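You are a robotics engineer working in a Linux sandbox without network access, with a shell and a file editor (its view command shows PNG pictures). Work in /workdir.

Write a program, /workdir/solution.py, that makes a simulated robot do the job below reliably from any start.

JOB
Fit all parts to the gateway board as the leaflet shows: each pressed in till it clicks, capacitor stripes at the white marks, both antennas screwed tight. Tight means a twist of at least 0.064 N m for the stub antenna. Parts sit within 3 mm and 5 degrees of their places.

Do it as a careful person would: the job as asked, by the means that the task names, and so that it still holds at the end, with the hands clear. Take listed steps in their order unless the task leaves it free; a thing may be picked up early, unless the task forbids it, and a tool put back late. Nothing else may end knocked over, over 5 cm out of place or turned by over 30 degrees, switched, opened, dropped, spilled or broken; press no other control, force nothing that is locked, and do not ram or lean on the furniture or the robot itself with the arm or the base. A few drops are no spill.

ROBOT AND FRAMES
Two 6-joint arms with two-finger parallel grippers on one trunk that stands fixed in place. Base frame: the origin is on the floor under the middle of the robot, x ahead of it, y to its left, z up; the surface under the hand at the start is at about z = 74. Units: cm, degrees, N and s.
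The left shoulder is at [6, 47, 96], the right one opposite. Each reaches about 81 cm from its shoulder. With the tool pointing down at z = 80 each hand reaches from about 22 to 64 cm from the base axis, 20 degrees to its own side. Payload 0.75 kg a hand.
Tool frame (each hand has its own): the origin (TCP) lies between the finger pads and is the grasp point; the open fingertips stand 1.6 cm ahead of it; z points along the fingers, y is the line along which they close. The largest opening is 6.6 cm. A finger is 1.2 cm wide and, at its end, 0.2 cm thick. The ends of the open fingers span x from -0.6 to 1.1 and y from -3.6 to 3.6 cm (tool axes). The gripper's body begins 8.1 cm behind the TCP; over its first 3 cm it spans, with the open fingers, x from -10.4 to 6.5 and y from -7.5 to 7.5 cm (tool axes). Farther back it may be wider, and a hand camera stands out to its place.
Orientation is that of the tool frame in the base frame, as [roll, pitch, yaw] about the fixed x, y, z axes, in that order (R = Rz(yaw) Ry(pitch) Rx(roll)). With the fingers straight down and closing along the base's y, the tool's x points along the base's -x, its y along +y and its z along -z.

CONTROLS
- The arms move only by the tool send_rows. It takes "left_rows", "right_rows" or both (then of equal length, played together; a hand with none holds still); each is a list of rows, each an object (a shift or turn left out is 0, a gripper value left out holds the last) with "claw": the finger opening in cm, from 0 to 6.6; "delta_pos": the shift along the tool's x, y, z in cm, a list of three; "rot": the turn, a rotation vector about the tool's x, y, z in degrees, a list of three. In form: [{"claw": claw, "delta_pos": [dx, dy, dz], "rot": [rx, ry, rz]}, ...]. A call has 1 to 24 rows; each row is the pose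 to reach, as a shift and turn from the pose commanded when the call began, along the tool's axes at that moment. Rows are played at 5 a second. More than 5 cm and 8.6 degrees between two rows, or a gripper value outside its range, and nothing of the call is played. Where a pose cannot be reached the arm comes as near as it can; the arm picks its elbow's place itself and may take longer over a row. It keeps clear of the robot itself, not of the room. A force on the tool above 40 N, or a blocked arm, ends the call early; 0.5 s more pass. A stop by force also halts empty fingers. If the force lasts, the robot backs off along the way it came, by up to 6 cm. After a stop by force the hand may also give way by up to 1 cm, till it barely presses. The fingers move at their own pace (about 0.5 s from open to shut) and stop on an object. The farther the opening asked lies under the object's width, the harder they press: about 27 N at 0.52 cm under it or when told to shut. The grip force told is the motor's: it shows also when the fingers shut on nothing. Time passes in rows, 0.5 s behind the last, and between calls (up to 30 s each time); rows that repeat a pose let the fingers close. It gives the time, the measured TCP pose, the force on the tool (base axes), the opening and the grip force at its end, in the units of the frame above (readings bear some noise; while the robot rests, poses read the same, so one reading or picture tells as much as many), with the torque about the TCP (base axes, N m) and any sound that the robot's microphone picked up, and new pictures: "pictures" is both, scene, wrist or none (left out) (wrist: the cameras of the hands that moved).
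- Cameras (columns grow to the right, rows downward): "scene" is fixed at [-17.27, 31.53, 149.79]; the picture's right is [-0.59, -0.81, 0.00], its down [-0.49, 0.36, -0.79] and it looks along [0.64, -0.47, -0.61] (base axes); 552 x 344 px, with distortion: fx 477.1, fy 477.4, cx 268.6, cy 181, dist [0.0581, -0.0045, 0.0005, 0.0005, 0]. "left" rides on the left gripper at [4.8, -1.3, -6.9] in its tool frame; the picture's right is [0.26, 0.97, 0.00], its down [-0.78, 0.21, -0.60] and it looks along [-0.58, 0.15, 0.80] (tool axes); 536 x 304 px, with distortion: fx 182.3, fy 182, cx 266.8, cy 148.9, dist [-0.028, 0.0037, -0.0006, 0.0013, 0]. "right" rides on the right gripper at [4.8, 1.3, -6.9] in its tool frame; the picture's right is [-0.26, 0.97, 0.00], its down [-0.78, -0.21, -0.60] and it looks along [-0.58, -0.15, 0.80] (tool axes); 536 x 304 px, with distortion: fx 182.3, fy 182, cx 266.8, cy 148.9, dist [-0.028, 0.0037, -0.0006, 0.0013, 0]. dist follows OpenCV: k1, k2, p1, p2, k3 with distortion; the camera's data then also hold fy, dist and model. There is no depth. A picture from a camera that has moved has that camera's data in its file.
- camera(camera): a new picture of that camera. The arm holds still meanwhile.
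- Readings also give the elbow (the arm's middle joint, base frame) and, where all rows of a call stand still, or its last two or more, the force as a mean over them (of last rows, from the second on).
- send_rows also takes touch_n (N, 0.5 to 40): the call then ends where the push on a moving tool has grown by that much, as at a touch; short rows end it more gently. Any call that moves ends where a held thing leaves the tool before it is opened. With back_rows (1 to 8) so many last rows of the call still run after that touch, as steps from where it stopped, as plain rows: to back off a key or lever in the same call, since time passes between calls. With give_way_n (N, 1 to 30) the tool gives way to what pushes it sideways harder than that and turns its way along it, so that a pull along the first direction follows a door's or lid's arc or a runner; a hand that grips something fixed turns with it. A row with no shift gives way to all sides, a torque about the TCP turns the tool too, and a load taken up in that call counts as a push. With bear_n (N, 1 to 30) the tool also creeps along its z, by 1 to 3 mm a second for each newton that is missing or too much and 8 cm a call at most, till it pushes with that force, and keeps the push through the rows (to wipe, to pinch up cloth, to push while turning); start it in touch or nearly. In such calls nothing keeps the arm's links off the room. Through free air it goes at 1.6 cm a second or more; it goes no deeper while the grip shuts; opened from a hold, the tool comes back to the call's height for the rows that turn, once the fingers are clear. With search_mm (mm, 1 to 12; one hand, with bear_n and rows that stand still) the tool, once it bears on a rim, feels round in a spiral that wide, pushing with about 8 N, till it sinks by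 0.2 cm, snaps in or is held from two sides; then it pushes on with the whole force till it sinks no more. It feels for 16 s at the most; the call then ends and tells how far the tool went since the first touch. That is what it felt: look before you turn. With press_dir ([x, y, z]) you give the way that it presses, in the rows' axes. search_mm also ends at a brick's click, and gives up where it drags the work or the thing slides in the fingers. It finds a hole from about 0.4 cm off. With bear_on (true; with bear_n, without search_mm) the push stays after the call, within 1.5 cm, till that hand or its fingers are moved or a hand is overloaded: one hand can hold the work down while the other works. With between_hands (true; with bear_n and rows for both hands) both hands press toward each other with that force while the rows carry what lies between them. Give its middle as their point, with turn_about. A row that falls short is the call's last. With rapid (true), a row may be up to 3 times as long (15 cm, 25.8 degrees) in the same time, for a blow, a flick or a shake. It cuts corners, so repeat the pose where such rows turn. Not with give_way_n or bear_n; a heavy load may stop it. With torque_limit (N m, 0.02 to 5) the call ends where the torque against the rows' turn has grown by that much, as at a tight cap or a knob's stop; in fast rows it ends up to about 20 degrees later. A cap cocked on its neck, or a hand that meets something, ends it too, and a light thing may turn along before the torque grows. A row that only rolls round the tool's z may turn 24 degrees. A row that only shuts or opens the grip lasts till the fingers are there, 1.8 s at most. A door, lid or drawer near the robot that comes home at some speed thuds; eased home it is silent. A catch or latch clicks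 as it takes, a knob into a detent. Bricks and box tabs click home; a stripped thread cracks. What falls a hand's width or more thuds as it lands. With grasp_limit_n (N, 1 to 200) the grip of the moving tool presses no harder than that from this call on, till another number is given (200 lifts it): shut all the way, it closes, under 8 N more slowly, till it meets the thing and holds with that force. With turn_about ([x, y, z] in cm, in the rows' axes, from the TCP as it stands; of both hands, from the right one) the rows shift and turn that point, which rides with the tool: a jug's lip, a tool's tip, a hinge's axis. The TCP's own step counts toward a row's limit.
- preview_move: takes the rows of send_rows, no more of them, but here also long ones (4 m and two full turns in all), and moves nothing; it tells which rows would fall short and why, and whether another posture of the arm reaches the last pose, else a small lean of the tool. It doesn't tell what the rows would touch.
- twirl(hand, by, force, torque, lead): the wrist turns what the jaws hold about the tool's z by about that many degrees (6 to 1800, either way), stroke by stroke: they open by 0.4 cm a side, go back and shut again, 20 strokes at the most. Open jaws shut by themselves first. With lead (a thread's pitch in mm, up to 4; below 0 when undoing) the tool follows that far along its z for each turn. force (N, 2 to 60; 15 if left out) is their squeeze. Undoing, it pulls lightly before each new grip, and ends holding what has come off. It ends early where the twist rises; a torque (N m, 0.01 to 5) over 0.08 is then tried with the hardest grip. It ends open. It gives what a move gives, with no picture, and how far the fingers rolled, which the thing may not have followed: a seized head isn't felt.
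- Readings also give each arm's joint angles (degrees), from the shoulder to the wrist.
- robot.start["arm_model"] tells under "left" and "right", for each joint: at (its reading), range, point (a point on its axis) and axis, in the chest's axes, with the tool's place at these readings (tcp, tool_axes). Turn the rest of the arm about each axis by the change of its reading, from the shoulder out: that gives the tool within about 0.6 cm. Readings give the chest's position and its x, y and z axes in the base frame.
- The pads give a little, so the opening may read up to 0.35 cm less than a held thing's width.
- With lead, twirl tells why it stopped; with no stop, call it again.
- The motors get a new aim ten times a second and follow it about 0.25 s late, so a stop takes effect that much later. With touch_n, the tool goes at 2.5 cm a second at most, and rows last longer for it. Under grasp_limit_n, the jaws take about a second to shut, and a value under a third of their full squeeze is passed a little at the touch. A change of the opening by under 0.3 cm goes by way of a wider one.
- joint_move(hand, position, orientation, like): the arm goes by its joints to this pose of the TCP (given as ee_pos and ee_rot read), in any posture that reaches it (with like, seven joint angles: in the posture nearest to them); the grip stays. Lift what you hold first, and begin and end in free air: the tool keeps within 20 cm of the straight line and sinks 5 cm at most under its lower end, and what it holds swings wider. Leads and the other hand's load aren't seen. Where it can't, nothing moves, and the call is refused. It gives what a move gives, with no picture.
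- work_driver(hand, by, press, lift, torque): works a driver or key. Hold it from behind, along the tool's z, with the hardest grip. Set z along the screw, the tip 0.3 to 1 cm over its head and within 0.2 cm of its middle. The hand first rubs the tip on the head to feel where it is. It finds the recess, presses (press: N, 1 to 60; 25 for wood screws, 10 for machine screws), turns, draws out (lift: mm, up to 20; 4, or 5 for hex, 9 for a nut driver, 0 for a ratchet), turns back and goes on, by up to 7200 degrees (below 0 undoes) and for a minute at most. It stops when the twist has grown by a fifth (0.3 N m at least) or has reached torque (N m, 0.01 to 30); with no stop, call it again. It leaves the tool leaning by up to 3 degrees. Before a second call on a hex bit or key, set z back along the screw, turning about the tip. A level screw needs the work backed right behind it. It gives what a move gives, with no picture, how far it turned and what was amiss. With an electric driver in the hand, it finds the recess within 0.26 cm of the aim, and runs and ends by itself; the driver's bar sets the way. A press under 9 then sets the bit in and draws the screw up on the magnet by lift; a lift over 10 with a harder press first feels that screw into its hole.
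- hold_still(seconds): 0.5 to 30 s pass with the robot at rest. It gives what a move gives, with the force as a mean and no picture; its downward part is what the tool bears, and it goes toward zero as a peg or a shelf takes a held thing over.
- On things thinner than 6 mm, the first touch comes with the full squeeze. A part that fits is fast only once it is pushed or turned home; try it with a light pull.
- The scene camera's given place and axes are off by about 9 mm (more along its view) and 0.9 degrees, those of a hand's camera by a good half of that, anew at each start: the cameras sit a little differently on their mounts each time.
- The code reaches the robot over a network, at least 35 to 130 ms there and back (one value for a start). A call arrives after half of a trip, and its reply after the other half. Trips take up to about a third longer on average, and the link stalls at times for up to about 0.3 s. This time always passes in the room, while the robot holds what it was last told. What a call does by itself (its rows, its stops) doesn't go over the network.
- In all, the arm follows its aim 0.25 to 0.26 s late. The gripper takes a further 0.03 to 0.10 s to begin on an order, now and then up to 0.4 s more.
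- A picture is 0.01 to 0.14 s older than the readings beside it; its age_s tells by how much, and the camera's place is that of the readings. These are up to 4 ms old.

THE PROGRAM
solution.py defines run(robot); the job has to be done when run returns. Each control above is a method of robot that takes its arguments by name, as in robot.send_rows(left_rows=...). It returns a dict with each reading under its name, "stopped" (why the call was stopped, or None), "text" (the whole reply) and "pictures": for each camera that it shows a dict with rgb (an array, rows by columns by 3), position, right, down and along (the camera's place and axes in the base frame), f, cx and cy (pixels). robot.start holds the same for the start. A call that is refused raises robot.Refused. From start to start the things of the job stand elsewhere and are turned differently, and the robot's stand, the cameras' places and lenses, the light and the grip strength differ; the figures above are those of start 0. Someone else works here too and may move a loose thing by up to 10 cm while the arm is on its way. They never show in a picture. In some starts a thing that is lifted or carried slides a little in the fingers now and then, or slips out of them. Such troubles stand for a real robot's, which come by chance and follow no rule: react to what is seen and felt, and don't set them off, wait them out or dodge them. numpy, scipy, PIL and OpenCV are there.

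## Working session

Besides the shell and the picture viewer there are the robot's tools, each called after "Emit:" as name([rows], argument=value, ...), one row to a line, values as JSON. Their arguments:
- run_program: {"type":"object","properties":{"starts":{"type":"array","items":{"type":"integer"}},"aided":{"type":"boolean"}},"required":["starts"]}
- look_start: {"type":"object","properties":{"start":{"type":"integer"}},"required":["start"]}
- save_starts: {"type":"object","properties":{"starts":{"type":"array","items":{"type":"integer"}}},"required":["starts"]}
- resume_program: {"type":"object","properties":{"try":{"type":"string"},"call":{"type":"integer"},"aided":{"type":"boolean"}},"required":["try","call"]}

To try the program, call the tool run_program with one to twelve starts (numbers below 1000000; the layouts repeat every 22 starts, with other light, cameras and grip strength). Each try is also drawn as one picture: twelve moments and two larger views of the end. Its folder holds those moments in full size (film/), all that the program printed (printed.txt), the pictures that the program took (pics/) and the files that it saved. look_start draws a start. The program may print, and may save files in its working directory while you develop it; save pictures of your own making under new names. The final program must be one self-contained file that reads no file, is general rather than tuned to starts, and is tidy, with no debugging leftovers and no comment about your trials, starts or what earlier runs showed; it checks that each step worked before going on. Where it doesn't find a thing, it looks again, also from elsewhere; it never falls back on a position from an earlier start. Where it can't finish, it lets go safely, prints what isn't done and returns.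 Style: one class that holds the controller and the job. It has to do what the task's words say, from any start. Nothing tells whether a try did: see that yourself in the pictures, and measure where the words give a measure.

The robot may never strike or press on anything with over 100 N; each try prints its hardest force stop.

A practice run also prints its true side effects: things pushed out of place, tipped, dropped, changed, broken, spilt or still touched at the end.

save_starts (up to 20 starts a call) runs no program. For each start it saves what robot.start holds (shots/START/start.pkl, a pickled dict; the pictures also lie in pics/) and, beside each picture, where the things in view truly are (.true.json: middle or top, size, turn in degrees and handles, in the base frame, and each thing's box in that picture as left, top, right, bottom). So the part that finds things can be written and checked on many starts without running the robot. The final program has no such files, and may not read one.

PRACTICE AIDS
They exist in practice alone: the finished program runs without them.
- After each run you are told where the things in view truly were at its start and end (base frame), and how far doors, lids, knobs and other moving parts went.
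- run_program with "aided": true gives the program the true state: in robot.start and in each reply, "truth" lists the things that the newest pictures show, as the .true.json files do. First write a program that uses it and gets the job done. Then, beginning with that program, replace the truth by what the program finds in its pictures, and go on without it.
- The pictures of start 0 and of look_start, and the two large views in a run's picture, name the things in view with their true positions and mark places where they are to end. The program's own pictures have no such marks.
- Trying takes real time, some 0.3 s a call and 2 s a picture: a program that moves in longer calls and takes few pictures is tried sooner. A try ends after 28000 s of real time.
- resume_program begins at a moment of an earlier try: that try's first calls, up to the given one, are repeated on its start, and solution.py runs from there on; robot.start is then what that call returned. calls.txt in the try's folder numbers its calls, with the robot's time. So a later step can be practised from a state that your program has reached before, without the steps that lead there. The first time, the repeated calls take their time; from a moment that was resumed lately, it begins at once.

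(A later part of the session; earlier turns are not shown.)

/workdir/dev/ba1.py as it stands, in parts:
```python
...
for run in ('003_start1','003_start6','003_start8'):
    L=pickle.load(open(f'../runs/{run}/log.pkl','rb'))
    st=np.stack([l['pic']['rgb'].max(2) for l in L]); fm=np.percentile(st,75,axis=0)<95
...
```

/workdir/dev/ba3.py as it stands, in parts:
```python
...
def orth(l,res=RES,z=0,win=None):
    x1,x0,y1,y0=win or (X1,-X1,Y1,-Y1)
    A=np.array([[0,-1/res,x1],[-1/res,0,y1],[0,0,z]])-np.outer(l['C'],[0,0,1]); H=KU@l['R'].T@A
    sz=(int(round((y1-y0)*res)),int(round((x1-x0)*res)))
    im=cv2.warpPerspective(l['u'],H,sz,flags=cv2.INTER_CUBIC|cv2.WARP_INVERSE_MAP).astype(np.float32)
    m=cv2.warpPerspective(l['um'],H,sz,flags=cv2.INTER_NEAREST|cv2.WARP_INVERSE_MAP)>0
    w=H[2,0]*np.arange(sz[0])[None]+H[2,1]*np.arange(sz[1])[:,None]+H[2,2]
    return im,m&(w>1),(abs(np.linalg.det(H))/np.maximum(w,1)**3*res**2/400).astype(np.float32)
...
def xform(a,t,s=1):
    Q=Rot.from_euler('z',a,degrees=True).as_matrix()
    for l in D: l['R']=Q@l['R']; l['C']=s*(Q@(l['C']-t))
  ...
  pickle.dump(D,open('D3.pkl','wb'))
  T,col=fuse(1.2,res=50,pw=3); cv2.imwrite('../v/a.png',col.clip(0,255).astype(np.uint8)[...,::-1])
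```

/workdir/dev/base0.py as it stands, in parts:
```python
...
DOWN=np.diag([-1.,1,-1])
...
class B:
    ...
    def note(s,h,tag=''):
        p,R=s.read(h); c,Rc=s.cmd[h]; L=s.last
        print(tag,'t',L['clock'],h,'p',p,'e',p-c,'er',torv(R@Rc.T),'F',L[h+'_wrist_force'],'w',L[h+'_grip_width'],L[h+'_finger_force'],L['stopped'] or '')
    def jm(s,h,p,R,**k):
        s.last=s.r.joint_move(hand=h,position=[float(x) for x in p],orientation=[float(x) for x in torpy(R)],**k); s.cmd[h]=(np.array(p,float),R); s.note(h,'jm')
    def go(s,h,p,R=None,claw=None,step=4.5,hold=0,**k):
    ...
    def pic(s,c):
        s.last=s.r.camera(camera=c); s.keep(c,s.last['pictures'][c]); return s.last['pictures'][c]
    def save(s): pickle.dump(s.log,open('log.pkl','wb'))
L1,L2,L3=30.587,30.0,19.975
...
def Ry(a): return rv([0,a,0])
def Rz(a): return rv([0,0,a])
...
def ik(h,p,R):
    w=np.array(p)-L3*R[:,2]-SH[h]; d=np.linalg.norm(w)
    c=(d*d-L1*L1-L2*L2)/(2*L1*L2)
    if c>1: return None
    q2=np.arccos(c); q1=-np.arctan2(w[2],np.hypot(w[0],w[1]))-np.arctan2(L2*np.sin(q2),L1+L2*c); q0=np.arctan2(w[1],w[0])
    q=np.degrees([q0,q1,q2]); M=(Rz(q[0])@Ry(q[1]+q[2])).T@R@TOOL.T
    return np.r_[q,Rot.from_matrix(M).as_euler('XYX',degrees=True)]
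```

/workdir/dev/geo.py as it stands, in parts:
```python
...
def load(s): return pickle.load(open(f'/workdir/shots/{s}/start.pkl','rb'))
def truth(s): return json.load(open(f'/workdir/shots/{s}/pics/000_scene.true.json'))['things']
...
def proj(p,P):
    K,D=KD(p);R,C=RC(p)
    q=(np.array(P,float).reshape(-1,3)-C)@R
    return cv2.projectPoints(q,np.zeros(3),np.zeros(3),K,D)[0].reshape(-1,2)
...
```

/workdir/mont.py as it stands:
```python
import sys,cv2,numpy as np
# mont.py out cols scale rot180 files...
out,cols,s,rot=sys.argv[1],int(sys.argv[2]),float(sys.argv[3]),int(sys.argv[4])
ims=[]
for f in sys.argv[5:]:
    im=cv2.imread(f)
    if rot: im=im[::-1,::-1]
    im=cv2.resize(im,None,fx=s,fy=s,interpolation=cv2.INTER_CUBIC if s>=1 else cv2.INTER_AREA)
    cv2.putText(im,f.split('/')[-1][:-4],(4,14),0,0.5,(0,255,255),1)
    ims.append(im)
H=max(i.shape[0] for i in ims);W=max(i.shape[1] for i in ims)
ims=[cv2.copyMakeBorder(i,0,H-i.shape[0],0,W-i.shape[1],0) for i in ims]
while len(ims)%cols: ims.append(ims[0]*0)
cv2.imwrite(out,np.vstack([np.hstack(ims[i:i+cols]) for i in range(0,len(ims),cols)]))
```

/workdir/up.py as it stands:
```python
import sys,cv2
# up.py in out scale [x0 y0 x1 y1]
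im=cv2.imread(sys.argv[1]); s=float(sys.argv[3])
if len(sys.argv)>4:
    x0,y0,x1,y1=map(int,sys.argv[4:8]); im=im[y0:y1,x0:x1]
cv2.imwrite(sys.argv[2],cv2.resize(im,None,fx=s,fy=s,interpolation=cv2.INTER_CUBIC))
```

```bash
cd /workdir/dev; cat > map2.py <<'E'
from ba3 import *
import ba3
D=ba3.D=pickle.load(open('D4.pkl','rb'))
xform(0,np.array([11-550.8/50,16.5-838/50,0]),0.970)
pickle.dump(D,open('D5.pkl','wb'))
def fz(z,win,res):
    S=0;W=0
    for l in D:
        if not l['ok']: continue
        im,m,J=orth(l,res,z,win); w=m*J**2*np.exp(-np.maximum(cv2.blur(im[...,2],(41,41))-125,0)/12); W=W+w; S=S+w[...,None]*im
    return (S/(W+1e-12)[...,None]).clip(0,255).astype(np.uint8)
rows=[]
for z,win in [(.6,(7.5,4,13,-13)),(.8,(7.5,4,13,-13)),(.7,(1.2,-1.2,7,-14)),(.9,(1.2,-1.2,7,-14)),(.8,(-4.4,-7.2,13.5,-13.5)),(1.0,(-4.4,-7.2,13.5,-13.5)),(1.2,(-4.4,-7.2,13.5,-13.5))]:
    im=fz(z,win,70); im=(255*(im/255.)**.7).astype(np.uint8); im=cv2.copyMakeBorder(im,0,2,0,1890-im.shape[1],0); cv2.putText(im,str(z),(5,15),0,.5,(255,255,0)); rows.append(im)
cv2.imwrite('../v/a.png',np.vstack(rows)[...,::-1])
E
time python3 map2.py
```

```text
real	0m25.506s
user	0m31.166s
sys	0m2.289s
```

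View /workdir/v/a.png

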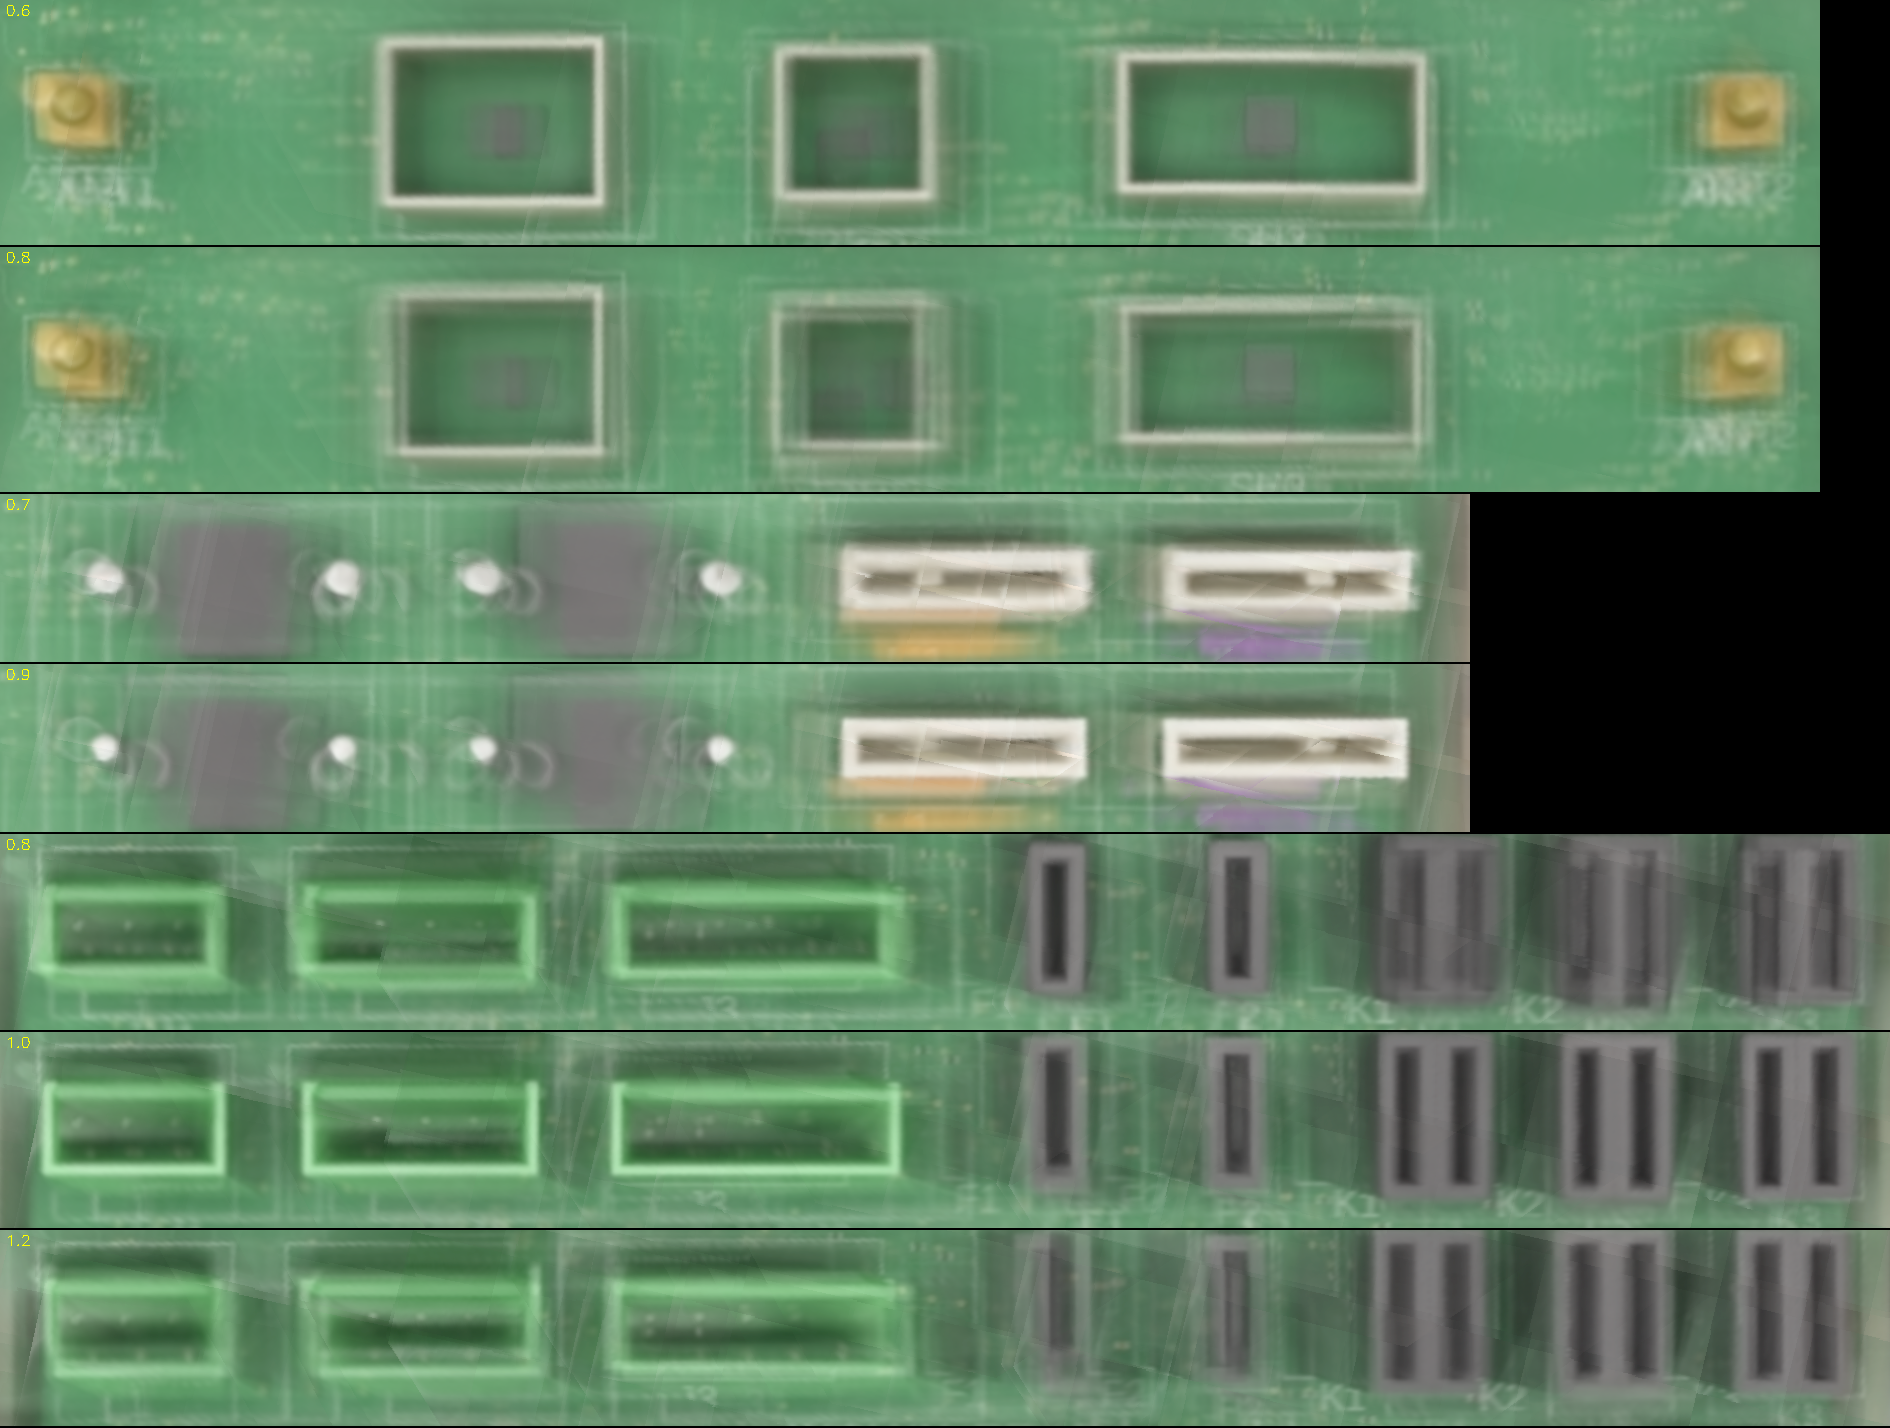

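```bash
cd /workdir/dev; sed -i "s/        print(tag,'t'/        print(file=LOG,*(tag,'t'/; s/L\['stopped'\] or '')/L['stopped'] or ''),flush=True)/" base0.py; sed -i "s/^DOWN=/LOG=open('log.txt','w')\nDOWN=/" base0.py; cat > e3.py <<'E'
def okq(q): return q is not None and 14<q[4]<120 and abs(q[3])<170 and abs(q[5])<170 and q[2]<150 and q[2]>15 and q[1]>-140
def run(robot):
    b=B(robot)
    b.jm('left',[30,40,100],DOWN)
    b.jm('right',[40,-40,95],DOWN)
    T=robot.start['truth']; key=round(T[0]['centre'][0],1)
    P={29.1:[(29.1,-24.8,74.6),(27,-43.9,74.2),(40.5,-69.2,75.7),(43.2,-67.5,78)][:3],47.3:[(29.9,-36.5,74.6),(26.6,-48.2,75.7),(51.5,-58.6,75.5)],49.6:[(35.8,-38.5,74.2),(30.6,-51.6,75.1),(33.3,-64,75.2),(46.7,-47.5,75.2)],36.1:[(34.5,-59.7,75),(33.6,-27.6,75.2)],39.2:[(30.4,-54.4,75),(37.8,-63.1,74.6),(37.5,-33.5,75.7)]}[key]
    for c in P:
        c=np.array(c)
        for az,t in [(a,30) for a in range(-180,180,45)]+[(0,0),(90,0)]:
            R=Rz(az)@Ry(-t)@DOWN
            if t: p=c+Rz(az)@[1.0,0,0]; p[2]=2*c[2]-74+2.4 if c[2]>75.4 else 77.6
            else: p=c+Rz(az)@[1.0,0,0]; p[2]=max(2*c[2]-74+2,78.5)
            p[2]+=0.8
            hi=p+[0,0,7]
            if not(okq(ik('right',p,R)) and okq(ik('right',hi,R))): continue
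            try: b.jm('right',hi,R)
            except robot.Refused as e: print(e,file=LOG); continue
            b.go('right',p,pictures='wrist'); b.log[-1]['target']=c; b.go('right',hi)
    b.save()
E
cat base0.py e3.py > ../solution.py
```

```text
(no output)
```

Emit:
run_program(starts=[1,6,8,4], aided=true)

```text
start 1: the program ran to its end; ended at 136 s after 98 calls; force stops 0; side effects: none; picture: runs/004_start1/film.png
truly, at the start (base frame, cm): medium shield can middle [49.6, 20.3, 74.6], turned -151.0 degrees; small shield can middle [44.0, -75.7, 75.0], turned 128.0 degrees; long shield can middle [60.8, 3.9, 74.9], turned 37.0 degrees; heat sink middle [67.7, -52.5, 75.0], turned -16.0 degrees; heat sink middle [49.5, 3.3, 75.5], turned -75.0 degrees; blade fuse middle [30.9, -31.5, 74.2], turned 113.0 degrees; blade fuse middle [35.8, -38.5, 74.2], turned -142.0 degrees; three-way terminal plug middle [33.3, -64.0, 75.2], turned -55.0 degrees; four-way terminal plug middle [55.7, 18.9, 75.2], turned -78.0 degrees; five-way terminal plug middle [63.0, -42.1, 75.2], turned -118.0 degrees; plug-in relay middle [53.7, -3.9, 76.2], turned 158.0 degrees; plug-in relay middle [46.7, -47.5, 75.2], turned 90.0 degrees; plug-in relay middle [62.1, -6.4, 75.7], turned -148.0 degrees; capacitor middle [51.3, -52.6, 76.2], turned 26.0 degrees; capacitor middle [30.6, -51.6, 75.1], turned 127.0 degrees; radio card middle [50.7, -59.5, 75.1], turned -103.0 degrees
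truly, at the end (base frame, cm): medium shield can middle [49.6, 20.3, 74.6], turned -151.0 degrees; small shield can middle [44.0, -75.7, 75.0], turned 128.0 degrees; long shield can middle [60.8, 3.9, 74.9], turned 37.0 degrees; heat sink middle [67.7, -52.5, 75.0], turned -16.0 degrees; heat sink middle [49.5, 3.3, 75.5], turned -75.0 degrees; blade fuse middle [30.9, -31.5, 74.2], turned 113.0 degrees; blade fuse middle [35.8, -38.5, 74.2], turned -142.0 degrees; four-way terminal plug middle [55.7, 18.9, 75.2], turned -78.0 degrees; five-way terminal plug middle [63.0, -42.1, 75.2], turned -118.0 degrees; plug-in relay middle [53.7, -3.9, 76.2], turned 158.0 degrees; plug-in relay middle [46.7, -47.5, 75.2], turned 90.0 degrees; plug-in relay middle [62.1, -6.4, 75.7], turned -148.0 degrees; capacitor middle [51.3, -52.6, 76.2], turned 26.0 degrees; capacitor middle [30.6, -51.6, 75.1], turned 127.0 degrees; radio card middle [26.7, 1.4, 74.6], turned -70.0 degrees; stub antenna middle [43.5, -8.7, 77.4], turned -90.0 degrees

start 6: the program ran to its end; ended at 112 s after 80 calls; force stops 0; side effects: none; picture: runs/004_start6/film.png
truly, at the start (base frame, cm): medium shield can middle [47.3, -1.1, 75.1], turned 84.0 degrees; small shield can middle [64.7, -34.9, 74.6], turned -103.0 degrees; long shield can middle [62.6, -27.0, 74.6], turned 171.0 degrees; heat sink middle [51.5, -58.6, 75.5], turned -20.0 degrees; heat sink middle [31.6, 5.0, 75.0], turned -167.0 degrees; blade fuse middle [62.1, -42.4, 74.2], turned 3.0 degrees; blade fuse middle [52.6, -12.3, 74.5], turned 90.0 degrees; three-way terminal plug middle [46.1, -56.9, 75.7], turned 15.0 degrees; four-way terminal plug middle [61.9, -11.8, 75.2], turned -142.0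 degrees; five-way terminal plug middle [40.6, -69.6, 75.7], turned -145.0 degrees; plug-in relay middle [45.0, 4.9, 76.2], turned 30.0 degrees; plug-in relay middle [26.6, -48.2, 75.7], turned -86.0 degrees; plug-in relay middle [34.6, -2.3, 75.7], turned 160.0 degrees; capacitor middle [68.9, -54.3, 75.1], turned 104.0 degrees; capacitor middle [61.0, -47.5, 75.1], turned 13.0 degrees; radio card middle [29.9, -36.5, 74.6], turned 16.0 degrees
truly, at the end (base frame, cm): medium shield can middle [47.3, -1.1, 75.1], turned 84.0 degrees; small shield can middle [64.7, -34.9, 74.6], turned -103.0 degrees; long shield can middle [62.6, -27.0, 74.6], turned 171.0 degrees; heat sink middle [51.5, -58.6, 75.5], turned -20.0 degrees; heat sink middle [31.6, 5.0, 75.0], turned -167.0 degrees; blade fuse middle [62.1, -42.4, 74.2], turned 3.0 degrees; blade fuse middle [52.6, -12.3, 74.5], turned 90.0 degrees; three-way terminal plug middle [46.1, -56.9, 75.7], turned 15.0 degrees; four-way terminal plug middle [61.9, -11.8, 75.2], turned -142.0 degrees; five-way terminal plug middle [40.6, -69.6, 75.7], turned -145.0 degrees; plug-in relay middle [45.0, 4.9, 76.2], turned 30.0 degrees; plug-in relay middle [26.6, -48.2, 75.7], turned -86.0 degrees; plug-in relay middle [34.6, -2.3, 75.7], turned 160.0 degrees; capacitor middle [68.9, -54.3, 75.1], turned 104.0 degrees; capacitor middle [61.0, -47.5, 75.1], turned 13.0 degrees; radio card middle [29.9, -36.5, 74.6], turned 16.0 degrees

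start 8: the program ran to its end; ended at 97 s after 71 calls; force stops 0; side effects: none; picture: runs/004_start8/film.png
truly, at the start (base frame, cm): medium shield can middle [29.1, -24.8, 74.6], turned -45.0 degrees; small shield can middle [49.5, -57.8, 75.1], turned 164.0 degrees; long shield can middle [30.1, -8.8, 74.6], turned -95.0 degrees; heat sink middle [56.0, -48.2, 75.5], turned -98.0 degrees; heat sink middle [53.3, -7.2, 75.5], turned -149.0 degrees; blade fuse middle [27.0, -43.9, 74.2], turned -7.0 degrees; blade fuse middle [62.7, -31.5, 74.2], turned -125.0 degrees; three-way terminal plug middle [40.5, -69.2, 75.7], turned -20.0 degrees; four-way terminal plug middle [36.1, 9.9, 75.2], turned -158.0 degrees; five-way terminal plug middle [65.0, -46.2, 75.2], turned 98.0 degrees; plug-in relay middle [53.5, 14.7, 76.2], turned 48.0 degrees; plug-in relay middle [69.2, -68.4, 75.7], turned 178.0 degrees; plug-in relay middle [63.9, -15.3, 75.7], turned 67.0 degrees; capacitor middle [65.3, -56.3, 75.1], turned -126.0 degrees; capacitor middle [50.5, -48.9, 76.2], turned -75.0 degrees; radio card middle [64.5, -68.5, 74.6], turned -100.0 degrees
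truly, at the end (base frame, cm): medium shield can middle [24.9, -30.4, 74.6], turned -47.0 degrees; small shield can middle [49.5, -57.8, 75.1], turned 164.0 degrees; long shield can middle [30.1, -8.8, 74.6], turned -95.0 degrees; heat sink middle [56.0, -48.2, 75.5], turned -98.0 degrees; heat sink middle [53.3, -7.2, 75.5], turned -149.0 degrees; blade fuse middle [27.0, -43.9, 74.2], turned -7.0 degrees; blade fuse middle [62.7, -31.5, 74.2], turned -125.0 degrees; three-way terminal plug middle [40.5, -69.2, 75.7], turned -20.0 degrees; four-way terminal plug middle [36.1, 9.9, 75.2], turned -158.0 degrees; five-way terminal plug middle [65.0, -46.2, 75.2], turned 98.0 degrees; plug-in relay middle [53.5, 14.7, 76.2], turned 48.0 degrees; plug-in relay middle [69.2, -68.4, 75.7], turned 178.0 degrees; plug-in relay middle [63.9, -15.3, 75.7], turned 67.0 degrees; capacitor middle [65.3, -56.3, 75.1], turned -126.0 degrees; capacitor middle [50.5, -48.9, 76.2], turned -75.0 degrees; radio card middle [64.5, -68.5, 74.6], turned -100.0 degrees

start 4: the program ran to its end; ended at 116 s after 86 calls; force stops 0; side effects: none; picture: runs/004_start4/film.png
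truly, at the start (base frame, cm): medium shield can middle [39.2, 14.5, 74.6], turned -100.0 degrees; small shield can middle [59.4, -71.0, 75.1], turned 154.0 degrees; long shield can middle [68.3, -41.8, 74.6], turned 142.0 degrees; heat sink middle [30.4, -54.4, 75.0], turned 57.0 degrees; heat sink middle [59.6, 16.9, 75.3], turned 85.0 degrees; blade fuse middle [75.4, -52.5, 74.2], turned -115.0 degrees; blade fuse middle [50.4, 5.2, 74.7], turned 151.0 degrees; three-way terminal plug middle [57.9, -60.6, 75.7], turned -63.0 degrees; four-way terminal plug middle [51.0, 11.3, 75.7], turned -104.0 degrees; five-way terminal plug middle [74.5, -45.2, 75.2], turned -43.0 degrees; plug-in relay middle [34.3, -19.8, 75.7], turned 170.0 degrees; plug-in relay middle [56.5, -50.3, 76.2], turned -45.0 degrees; plug-in relay middle [37.5, -33.5, 75.7], turned -165.0 degrees; capacitor middle [61.4, -51.3, 76.5], turned -94.0 degrees; capacitor middle [53.0, -46.9, 75.1], turned 92.0 degrees; radio card middle [37.8, -63.1, 74.6], turned -25.0 degrees
truly, at the end (base frame, cm): medium shield can middle [39.2, 14.5, 74.6], turned -100.0 degrees; small shield can middle [59.4, -71.0, 75.1], turned 154.0 degrees; long shield can middle [68.3, -41.8, 74.6], turned 142.0 degrees; heat sink middle [27.5, -60.4, 75.0], turned 58.0 degrees; heat sink middle [59.6, 16.9, 75.3], turned 85.0 degrees; blade fuse middle [75.4, -52.5, 74.2], turned -115.0 degrees; blade fuse middle [50.4, 5.2, 74.7], turned 151.0 degrees; three-way terminal plug middle [57.9, -60.6, 75.7], turned -63.0 degrees; four-way terminal plug middle [51.0, 11.3, 75.7], turned -104.0 degrees; five-way terminal plug middle [74.5, -45.2, 75.2], turned -43.0 degrees; plug-in relay middle [34.3, -19.8, 75.7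], turned 170.0 degrees; plug-in relay middle [56.5, -50.3, 76.2], turned -45.0 degrees; plug-in relay middle [37.5, -33.5, 75.7], turned -165.0 degrees; capacitor middle [61.4, -51.3, 76.5], turned -94.0 degrees; capacitor middle [53.0, -46.9, 75.1], turned 92.0 degrees; radio card middle [37.8, -63.1, 74.6], turned -25.0 degrees
```

```bash
cd /workdir/dev; cat > crops.py <<'E'
from geo import *
rows=[]
for run in ('004_start1','004_start6','004_start8','004_start4'):
    L=pickle.load(open(f'../runs/{run}/log.pkl','rb')); 
    tg=[]
    for l in L:
        if not any((l['target']==t).all() for t in tg): tg.append(l['target'])
    for t in tg:
        r=[]
        for i,l in enumerate(L):
            if (l['target']==t).all():
                u,v=proj(l['pic'],t)[0]; im=cv2.getRectSubPix(l['pic']['rgb'],(120,120),(float(u),float(v)-8)); im=cv2.resize(im[::-1,::-1],(240,240),interpolation=cv2.INTER_CUBIC); im=(255*(im/255.)**.8).astype(np.uint8); cv2.putText(im,f'{run[-1]}:{i}',(3,12),0,.4,(255,255,0)); r.append(im)
        r=(r+[r[0]*0]*8)[:8]; rows.append(np.hstack(r))
cv2.imwrite('../v/a.png',np.vstack(rows[:7])[...,::-1]);cv2.imwrite('../v/b.png',np.vstack([rows[i] for i in (8,11,12)])[...,::-1])
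E
python3 crops.py
```

```text
(no output)
```

View /workdir/v/a.png

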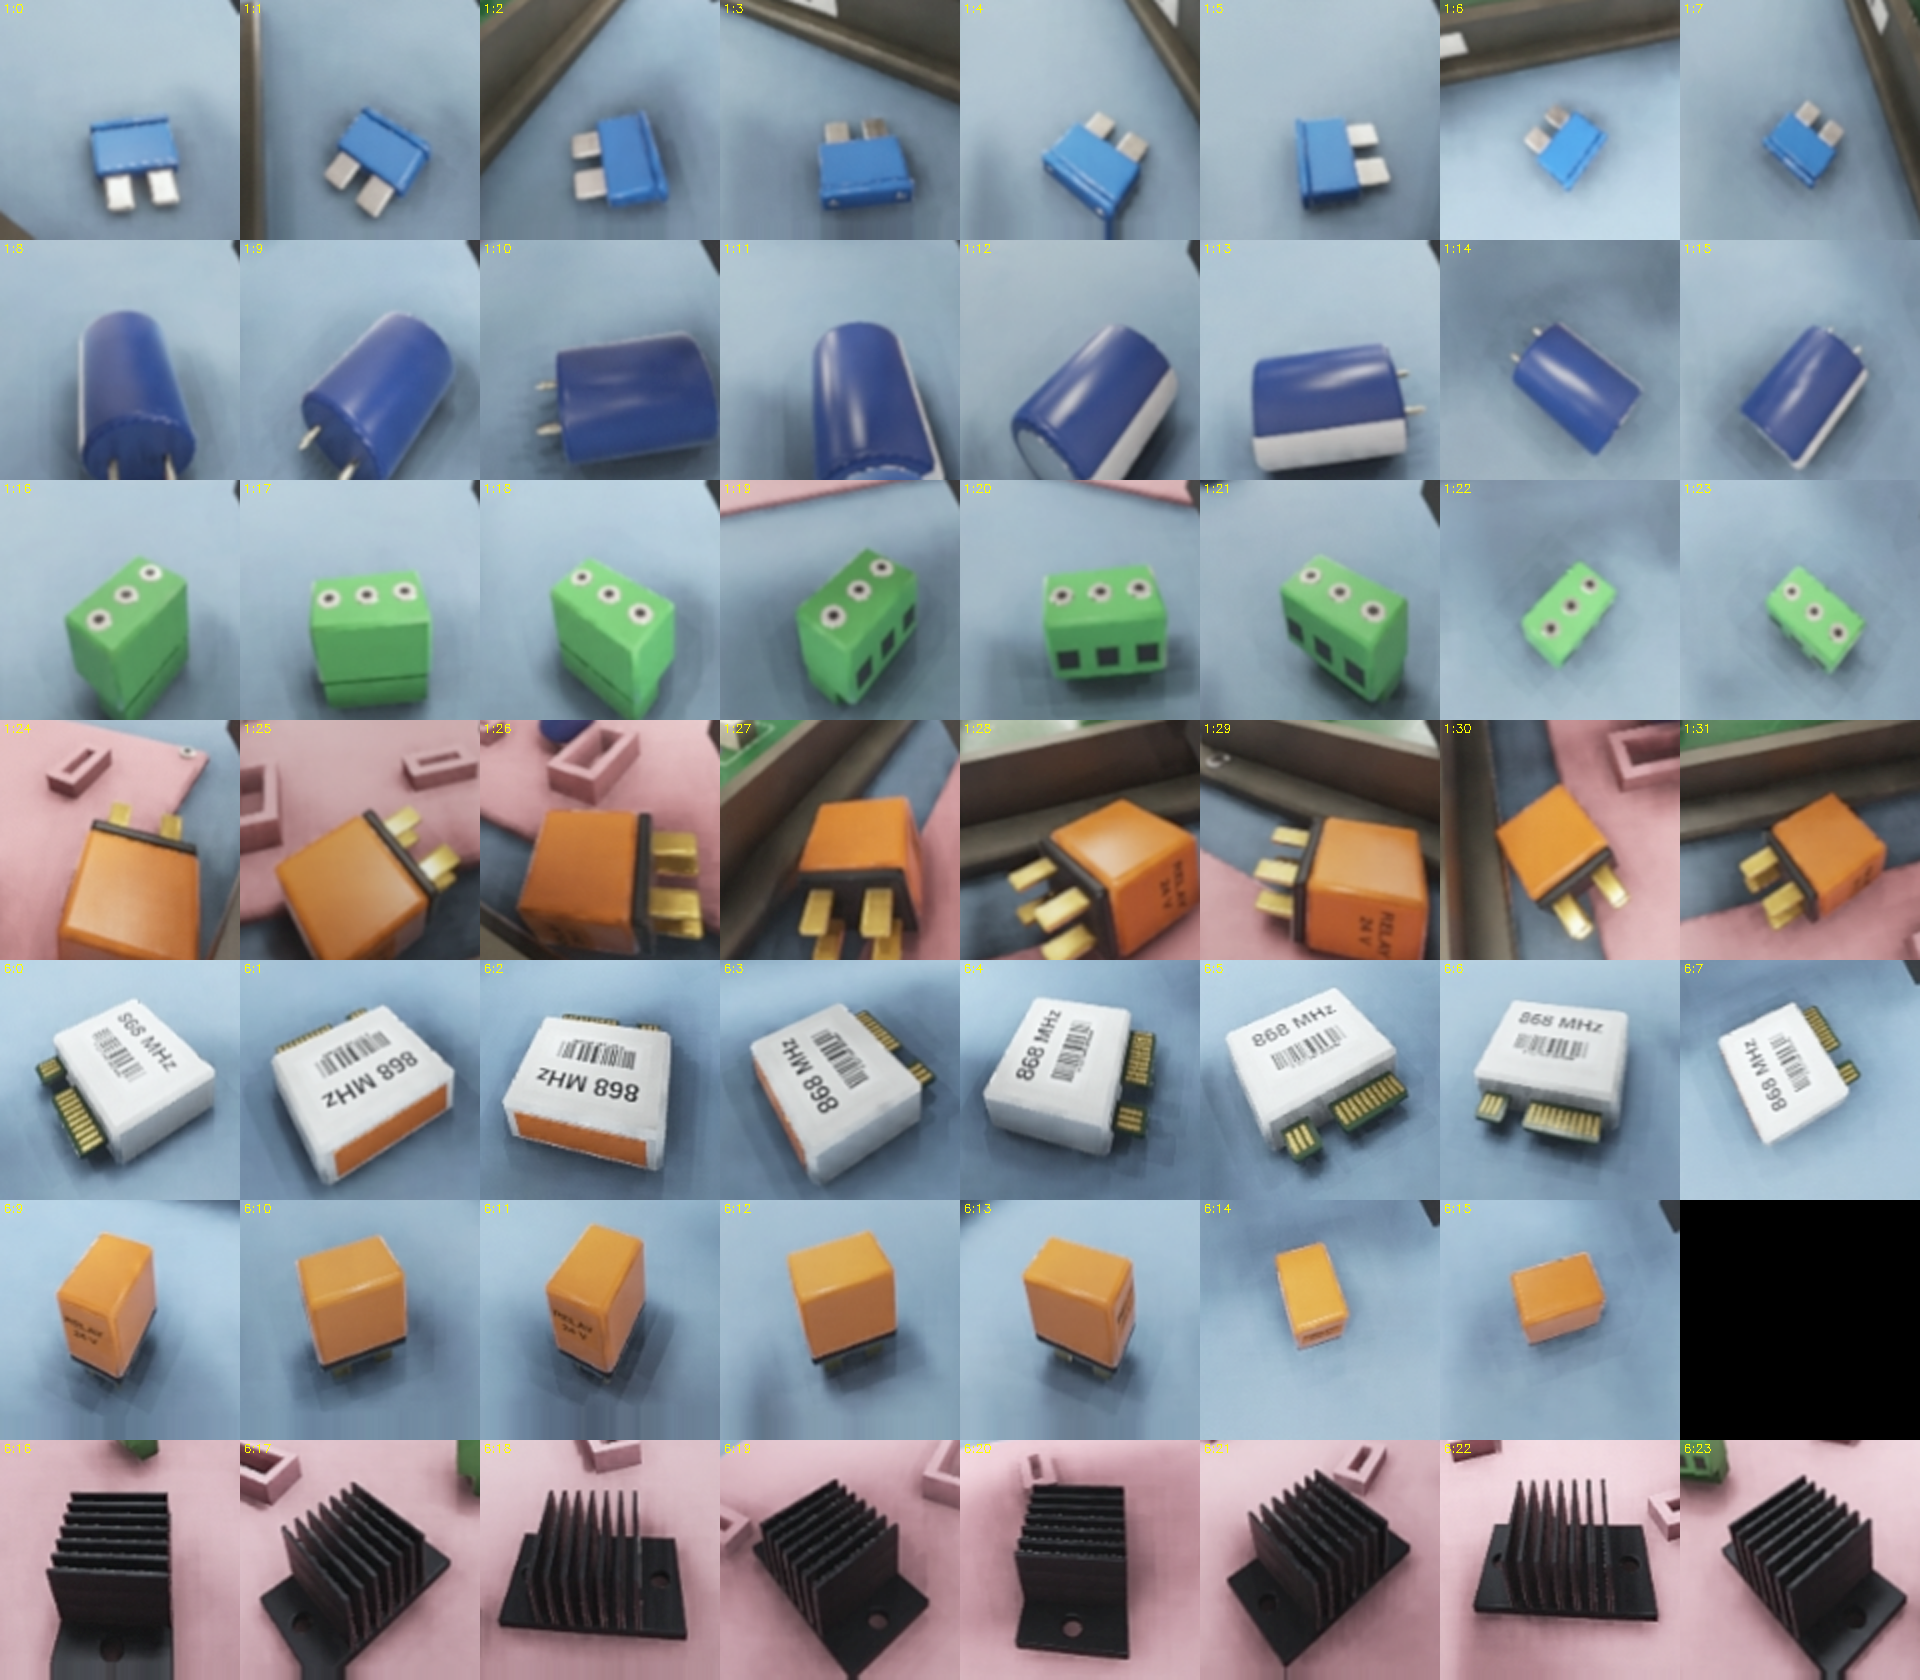

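View /workdir/v/b.png

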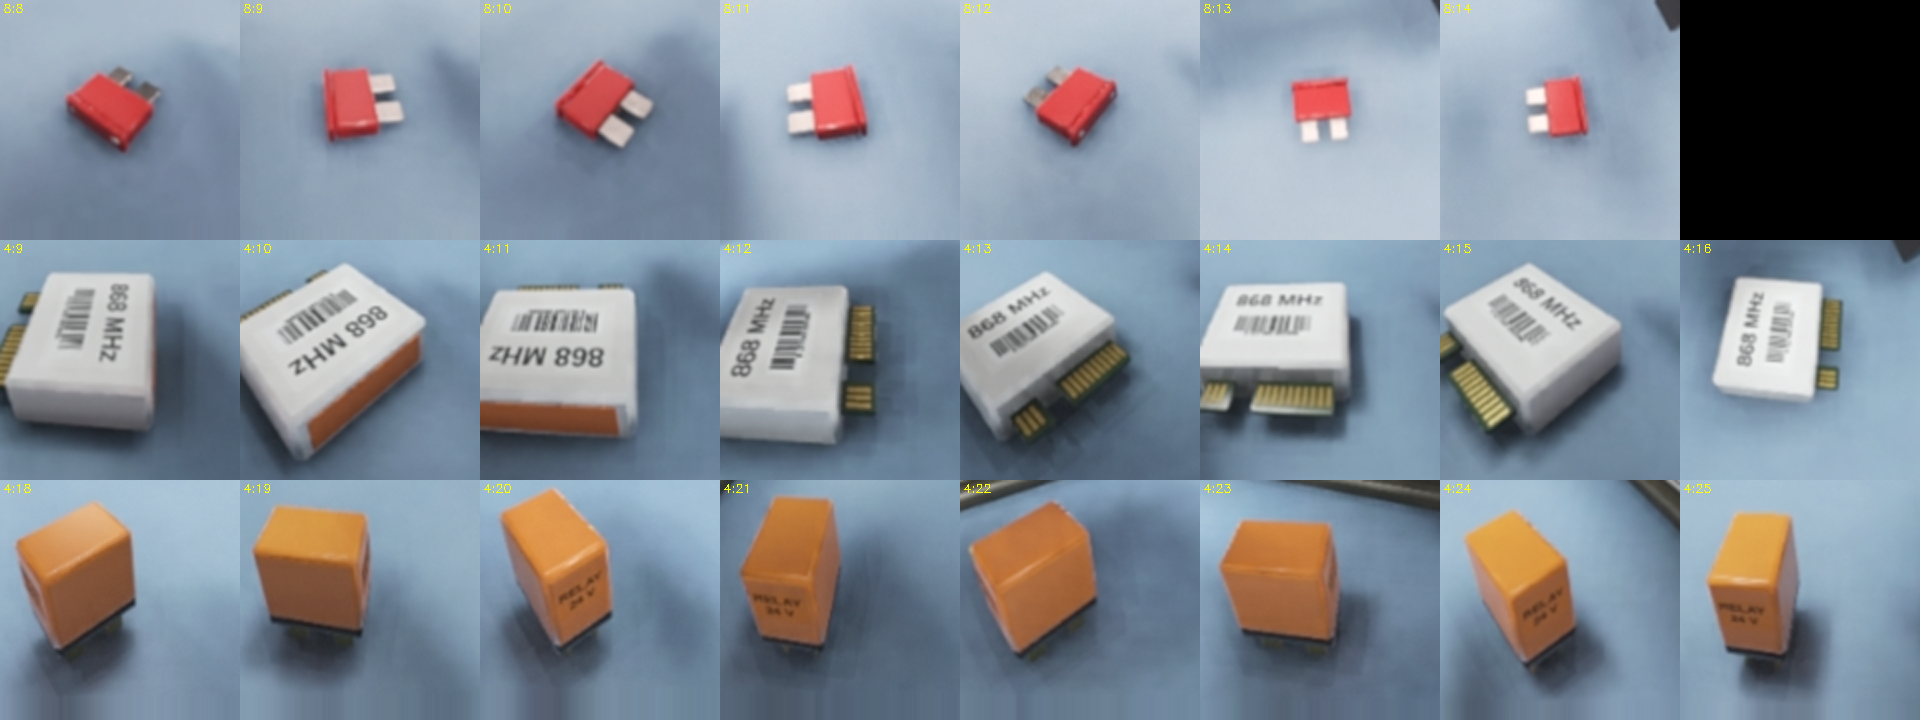

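```bash
cd /workdir
cd dev; python3 - <<'E'
from geo import *
import collections
by=collections.defaultdict(list)
for s in range(20):
    for t in truth(s):
        x,y,z=t['centre']; r=np.hypot(x-6,y+47); l=np.hypot(x-6,y-47)
        by[t['name']].append((s,t['tilt'],round(t['foot_top_z'][0]-74,1),round(r),round(l)))
for k,v in by.items():
    print(k,'tilts',sorted(a[1] for a in v))
    print('   odd',[(a[0],a[1]) for a in v if 12<a[1]<80 or a[1]>100 or ('plug' in k and a[1]>80)])
    print('   best-arm dist >64',[(a[0],min(a[3:])) for a in v if min(a[3:])>64],' right>70:',sum(a[3]>70 for a in v))
P=np.array([t['centre'] for s in range(20) for t in truth(s)]); print(P.min(0),P.max(0))
E
```

```text
medium shield can tilts [0, 0, 0, 0, 0, 0, 0, 0, 0, 0, 0, 0, 0, 0, 0, 0, 0, 0, 9, 11]
   odd []
   best-arm dist >64 [(5, 67), (15, 69)]  right>70: 10
small shield can tilts [0, 0, 0, 0, 0, 0, 0, 0, 0, 0, 0, 0, 0, 0, 0, 0, 0, 0, 12, 12]
   odd []
   best-arm dist >64 [(7, 65), (16, 70), (18, 69)]  right>70: 0
long shield can tilts [0, 0, 0, 0, 0, 0, 0, 0, 0, 0, 0, 0, 0, 0, 0, 0, 0, 0, 6, 18]
   odd [(0, 18)]
   best-arm dist >64 [(1, 70), (3, 67), (5, 72), (10, 71), (13, 68)]  right>70: 6
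heat sink tilts [0, 0, 0, 0, 0, 0, 0, 0, 0, 0, 0, 0, 0, 0, 0, 0, 0, 0, 0, 0, 0, 0, 0, 0, 0, 0, 0, 0, 0, 0, 0, 0, 0, 0, 0, 7, 8, 8, 9, 16]
   odd [(0, 16)]
   best-arm dist >64 [(2, 65), (5, 71), (10, 65), (11, 69), (13, 69), (17, 65)]  right>70: 11
blade fuse tilts [86, 87, 87, 87, 87, 87, 87, 87, 87, 87, 87, 87, 87, 87, 87, 87, 87, 87, 87, 87, 87, 87, 87, 87, 87, 87, 87, 87, 87, 87, 87, 87, 87, 87, 87, 87, 89, 102, 113, 114]
   odd [(2, 114), (5, 113), (6, 102)]
   best-arm dist >64 [(4, 70), (7, 65), (10, 69), (18, 65)]  right>70: 4
three-way terminal plug tilts [0, 0, 0, 0, 0, 0, 0, 0, 0, 0, 0, 0, 0, 0, 0, 0, 0, 0, 0, 51]
   odd [(13, 51)]
   best-arm dist >64 [(5, 65)]  right>70: 0
four-way terminal plug tilts [0, 0, 0, 0, 0, 0, 0, 0, 0, 0, 0, 0, 0, 0, 0, 0, 0, 0, 16, 90]
   odd [(3, 90), (16, 16)]
   best-arm dist >64 [(0, 70), (3, 68), (6, 66), (9, 65), (10, 68), (14, 69), (17, 67), (18, 70)]  right>70: 8
five-way terminal plug tilts [0, 0, 0, 0, 0, 0, 0, 0, 0, 0, 0, 0, 0, 0, 0, 0, 0, 0, 12, 90]
   odd [(7, 90)]
   best-arm dist >64 [(4, 69), (10, 66)]  right>70: 0
plug-in relay tilts [0, 0, 0, 0, 0, 0, 0, 0, 0, 0, 0, 0, 0, 0, 0, 0, 0, 0, 0, 0, 0, 0, 0, 0, 0, 0, 0, 0, 0, 0, 0, 0, 0, 0, 0, 0, 0, 0, 0, 0, 0, 0, 0, 0, 0, 0, 0, 0, 0, 0, 0, 3, 5, 8, 90, 90, 90, 90, 90, 95]
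   odd [(1, 95), (9, 90), (10, 90), (13, 90), (13, 90), (17, 90)]
   best-arm dist >64 [(1, 69), (8, 67), (8, 66), (9, 69), (11, 67), (13, 72), (15, 67), (17, 70), (19, 69)]  right>70: 16
capacitor tilts [0, 0, 11, 11, 15, 47, 65, 90, 90, 90, 90, 90, 90, 90, 90, 90, 90, 90, 90, 90, 90, 90, 90, 90, 90, 90, 90, 90, 90, 90, 90, 90, 90, 90, 90, 90, 90, 90, 95, 107]
   odd [(1, 15), (13, 107), (13, 65), (14, 47)]
   best-arm dist >64 [(3, 67)]  right>70: 0
radio card tilts [80, 85, 87, 88, 89, 90, 90, 90, 90, 90, 90, 90, 90, 90, 90, 90, 90, 90, 91, 100]
   odd []
   best-arm dist >64 []  right>70: 0
[ 24.4 -83.6  74.2] [75.4 42.1 76.5]
```

```bash
cd /workdir/dev; cat > e4.py <<'E'
def okq(q): return q is not None and 10<q[4]<120 and abs(q[3])<170 and abs(q[5])<170 and q[2]<150 and q[2]>15 and q[1]>-140
def run(robot):
    b=B(robot)
    b.jm('left',[30,40,100],DOWN)
    b.jm('right',[30,-35,90],DOWN)
    for w in (6.6,5,4,3,2,1,0):
        b.go('right',[30,-35,90],claw=w,hold=2,pictures='wrist'); b.log[-1]['tag']='f'
    b.jm('left',[30,15,90],DOWN)
    for w in (6.6,5,4,3,2,1,0):
        b.go('left',[30,15,90],claw=w,hold=2,pictures='wrist'); b.log[-1]['tag']='f'
    def look(h,p,yaw,t):
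        R=Rz(yaw)@Ry(-t)@DOWN
        if not okq(ik(h,p,R)): print('skip',p,yaw,t,file=LOG); return
        try: b.jm(h,p,R)
        except robot.Refused as e: print(e,file=LOG); return
        b.pic(h); b.log[-1]['tag']='s'
    b.jm('right',[30,-60,96],DOWN)
    for p,yaw,t in [([27,25,95],0,0),([45,25,95],0,0),([58,25,95],0,10),([55,5,92],-30,30),([48,-3,88],-90,25),([45,0,95],-70,15),([43,10,88],0,0),([48,10,88],160,-30),([50,10,88],-140,-10),([45,12,88],60,0),([45,-5,90],-45,35),([35,0,95],0,0)]: look('left',p,yaw,t)
    b.jm('left',[25,45,100],DOWN)
    for p,yaw,t in [([27,-20,95],0,0),([27,-65,95],0,0),([45,-65,95],0,0),([58,-65,95],0,10),([58,-30,95],0,10),([45,-30,95],0,0),([48,-30,86],0,0),([46,-28,86],90,0),([46,-32,86],-90,0),([48,-28,86],180,-25),([45,-10,88],180,-25),([45,-8,88],70,20),([48,-55,88],180,-25),([48,-65,88],180,-25),([48,-60,88],0,0),([48,-60,88],-90,0),([50,-42,86],90,0)]: look('right',p,yaw,t)
    # the right hand seen by the left camera
    b.jm('right',[33,-12,88],DOWN); b.go('right',[33,-12,88],claw=3,hold=2)
    b.jm('left',[33,8,90],Rz(-90)@Ry(-60)@DOWN); b.go('left',[33,2,92],claw=6.6,hold=1)
    for yaw in (0,45,90,135,180,-45,-90):
        b.jm('right',[33,-14,86],Rz(yaw)@DOWN); b.pic('left'); b.log[-1]['tag']='g'
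    b.save()
E
cat base0.py e4.py > ../solution.py
```

```text
(no output)
```

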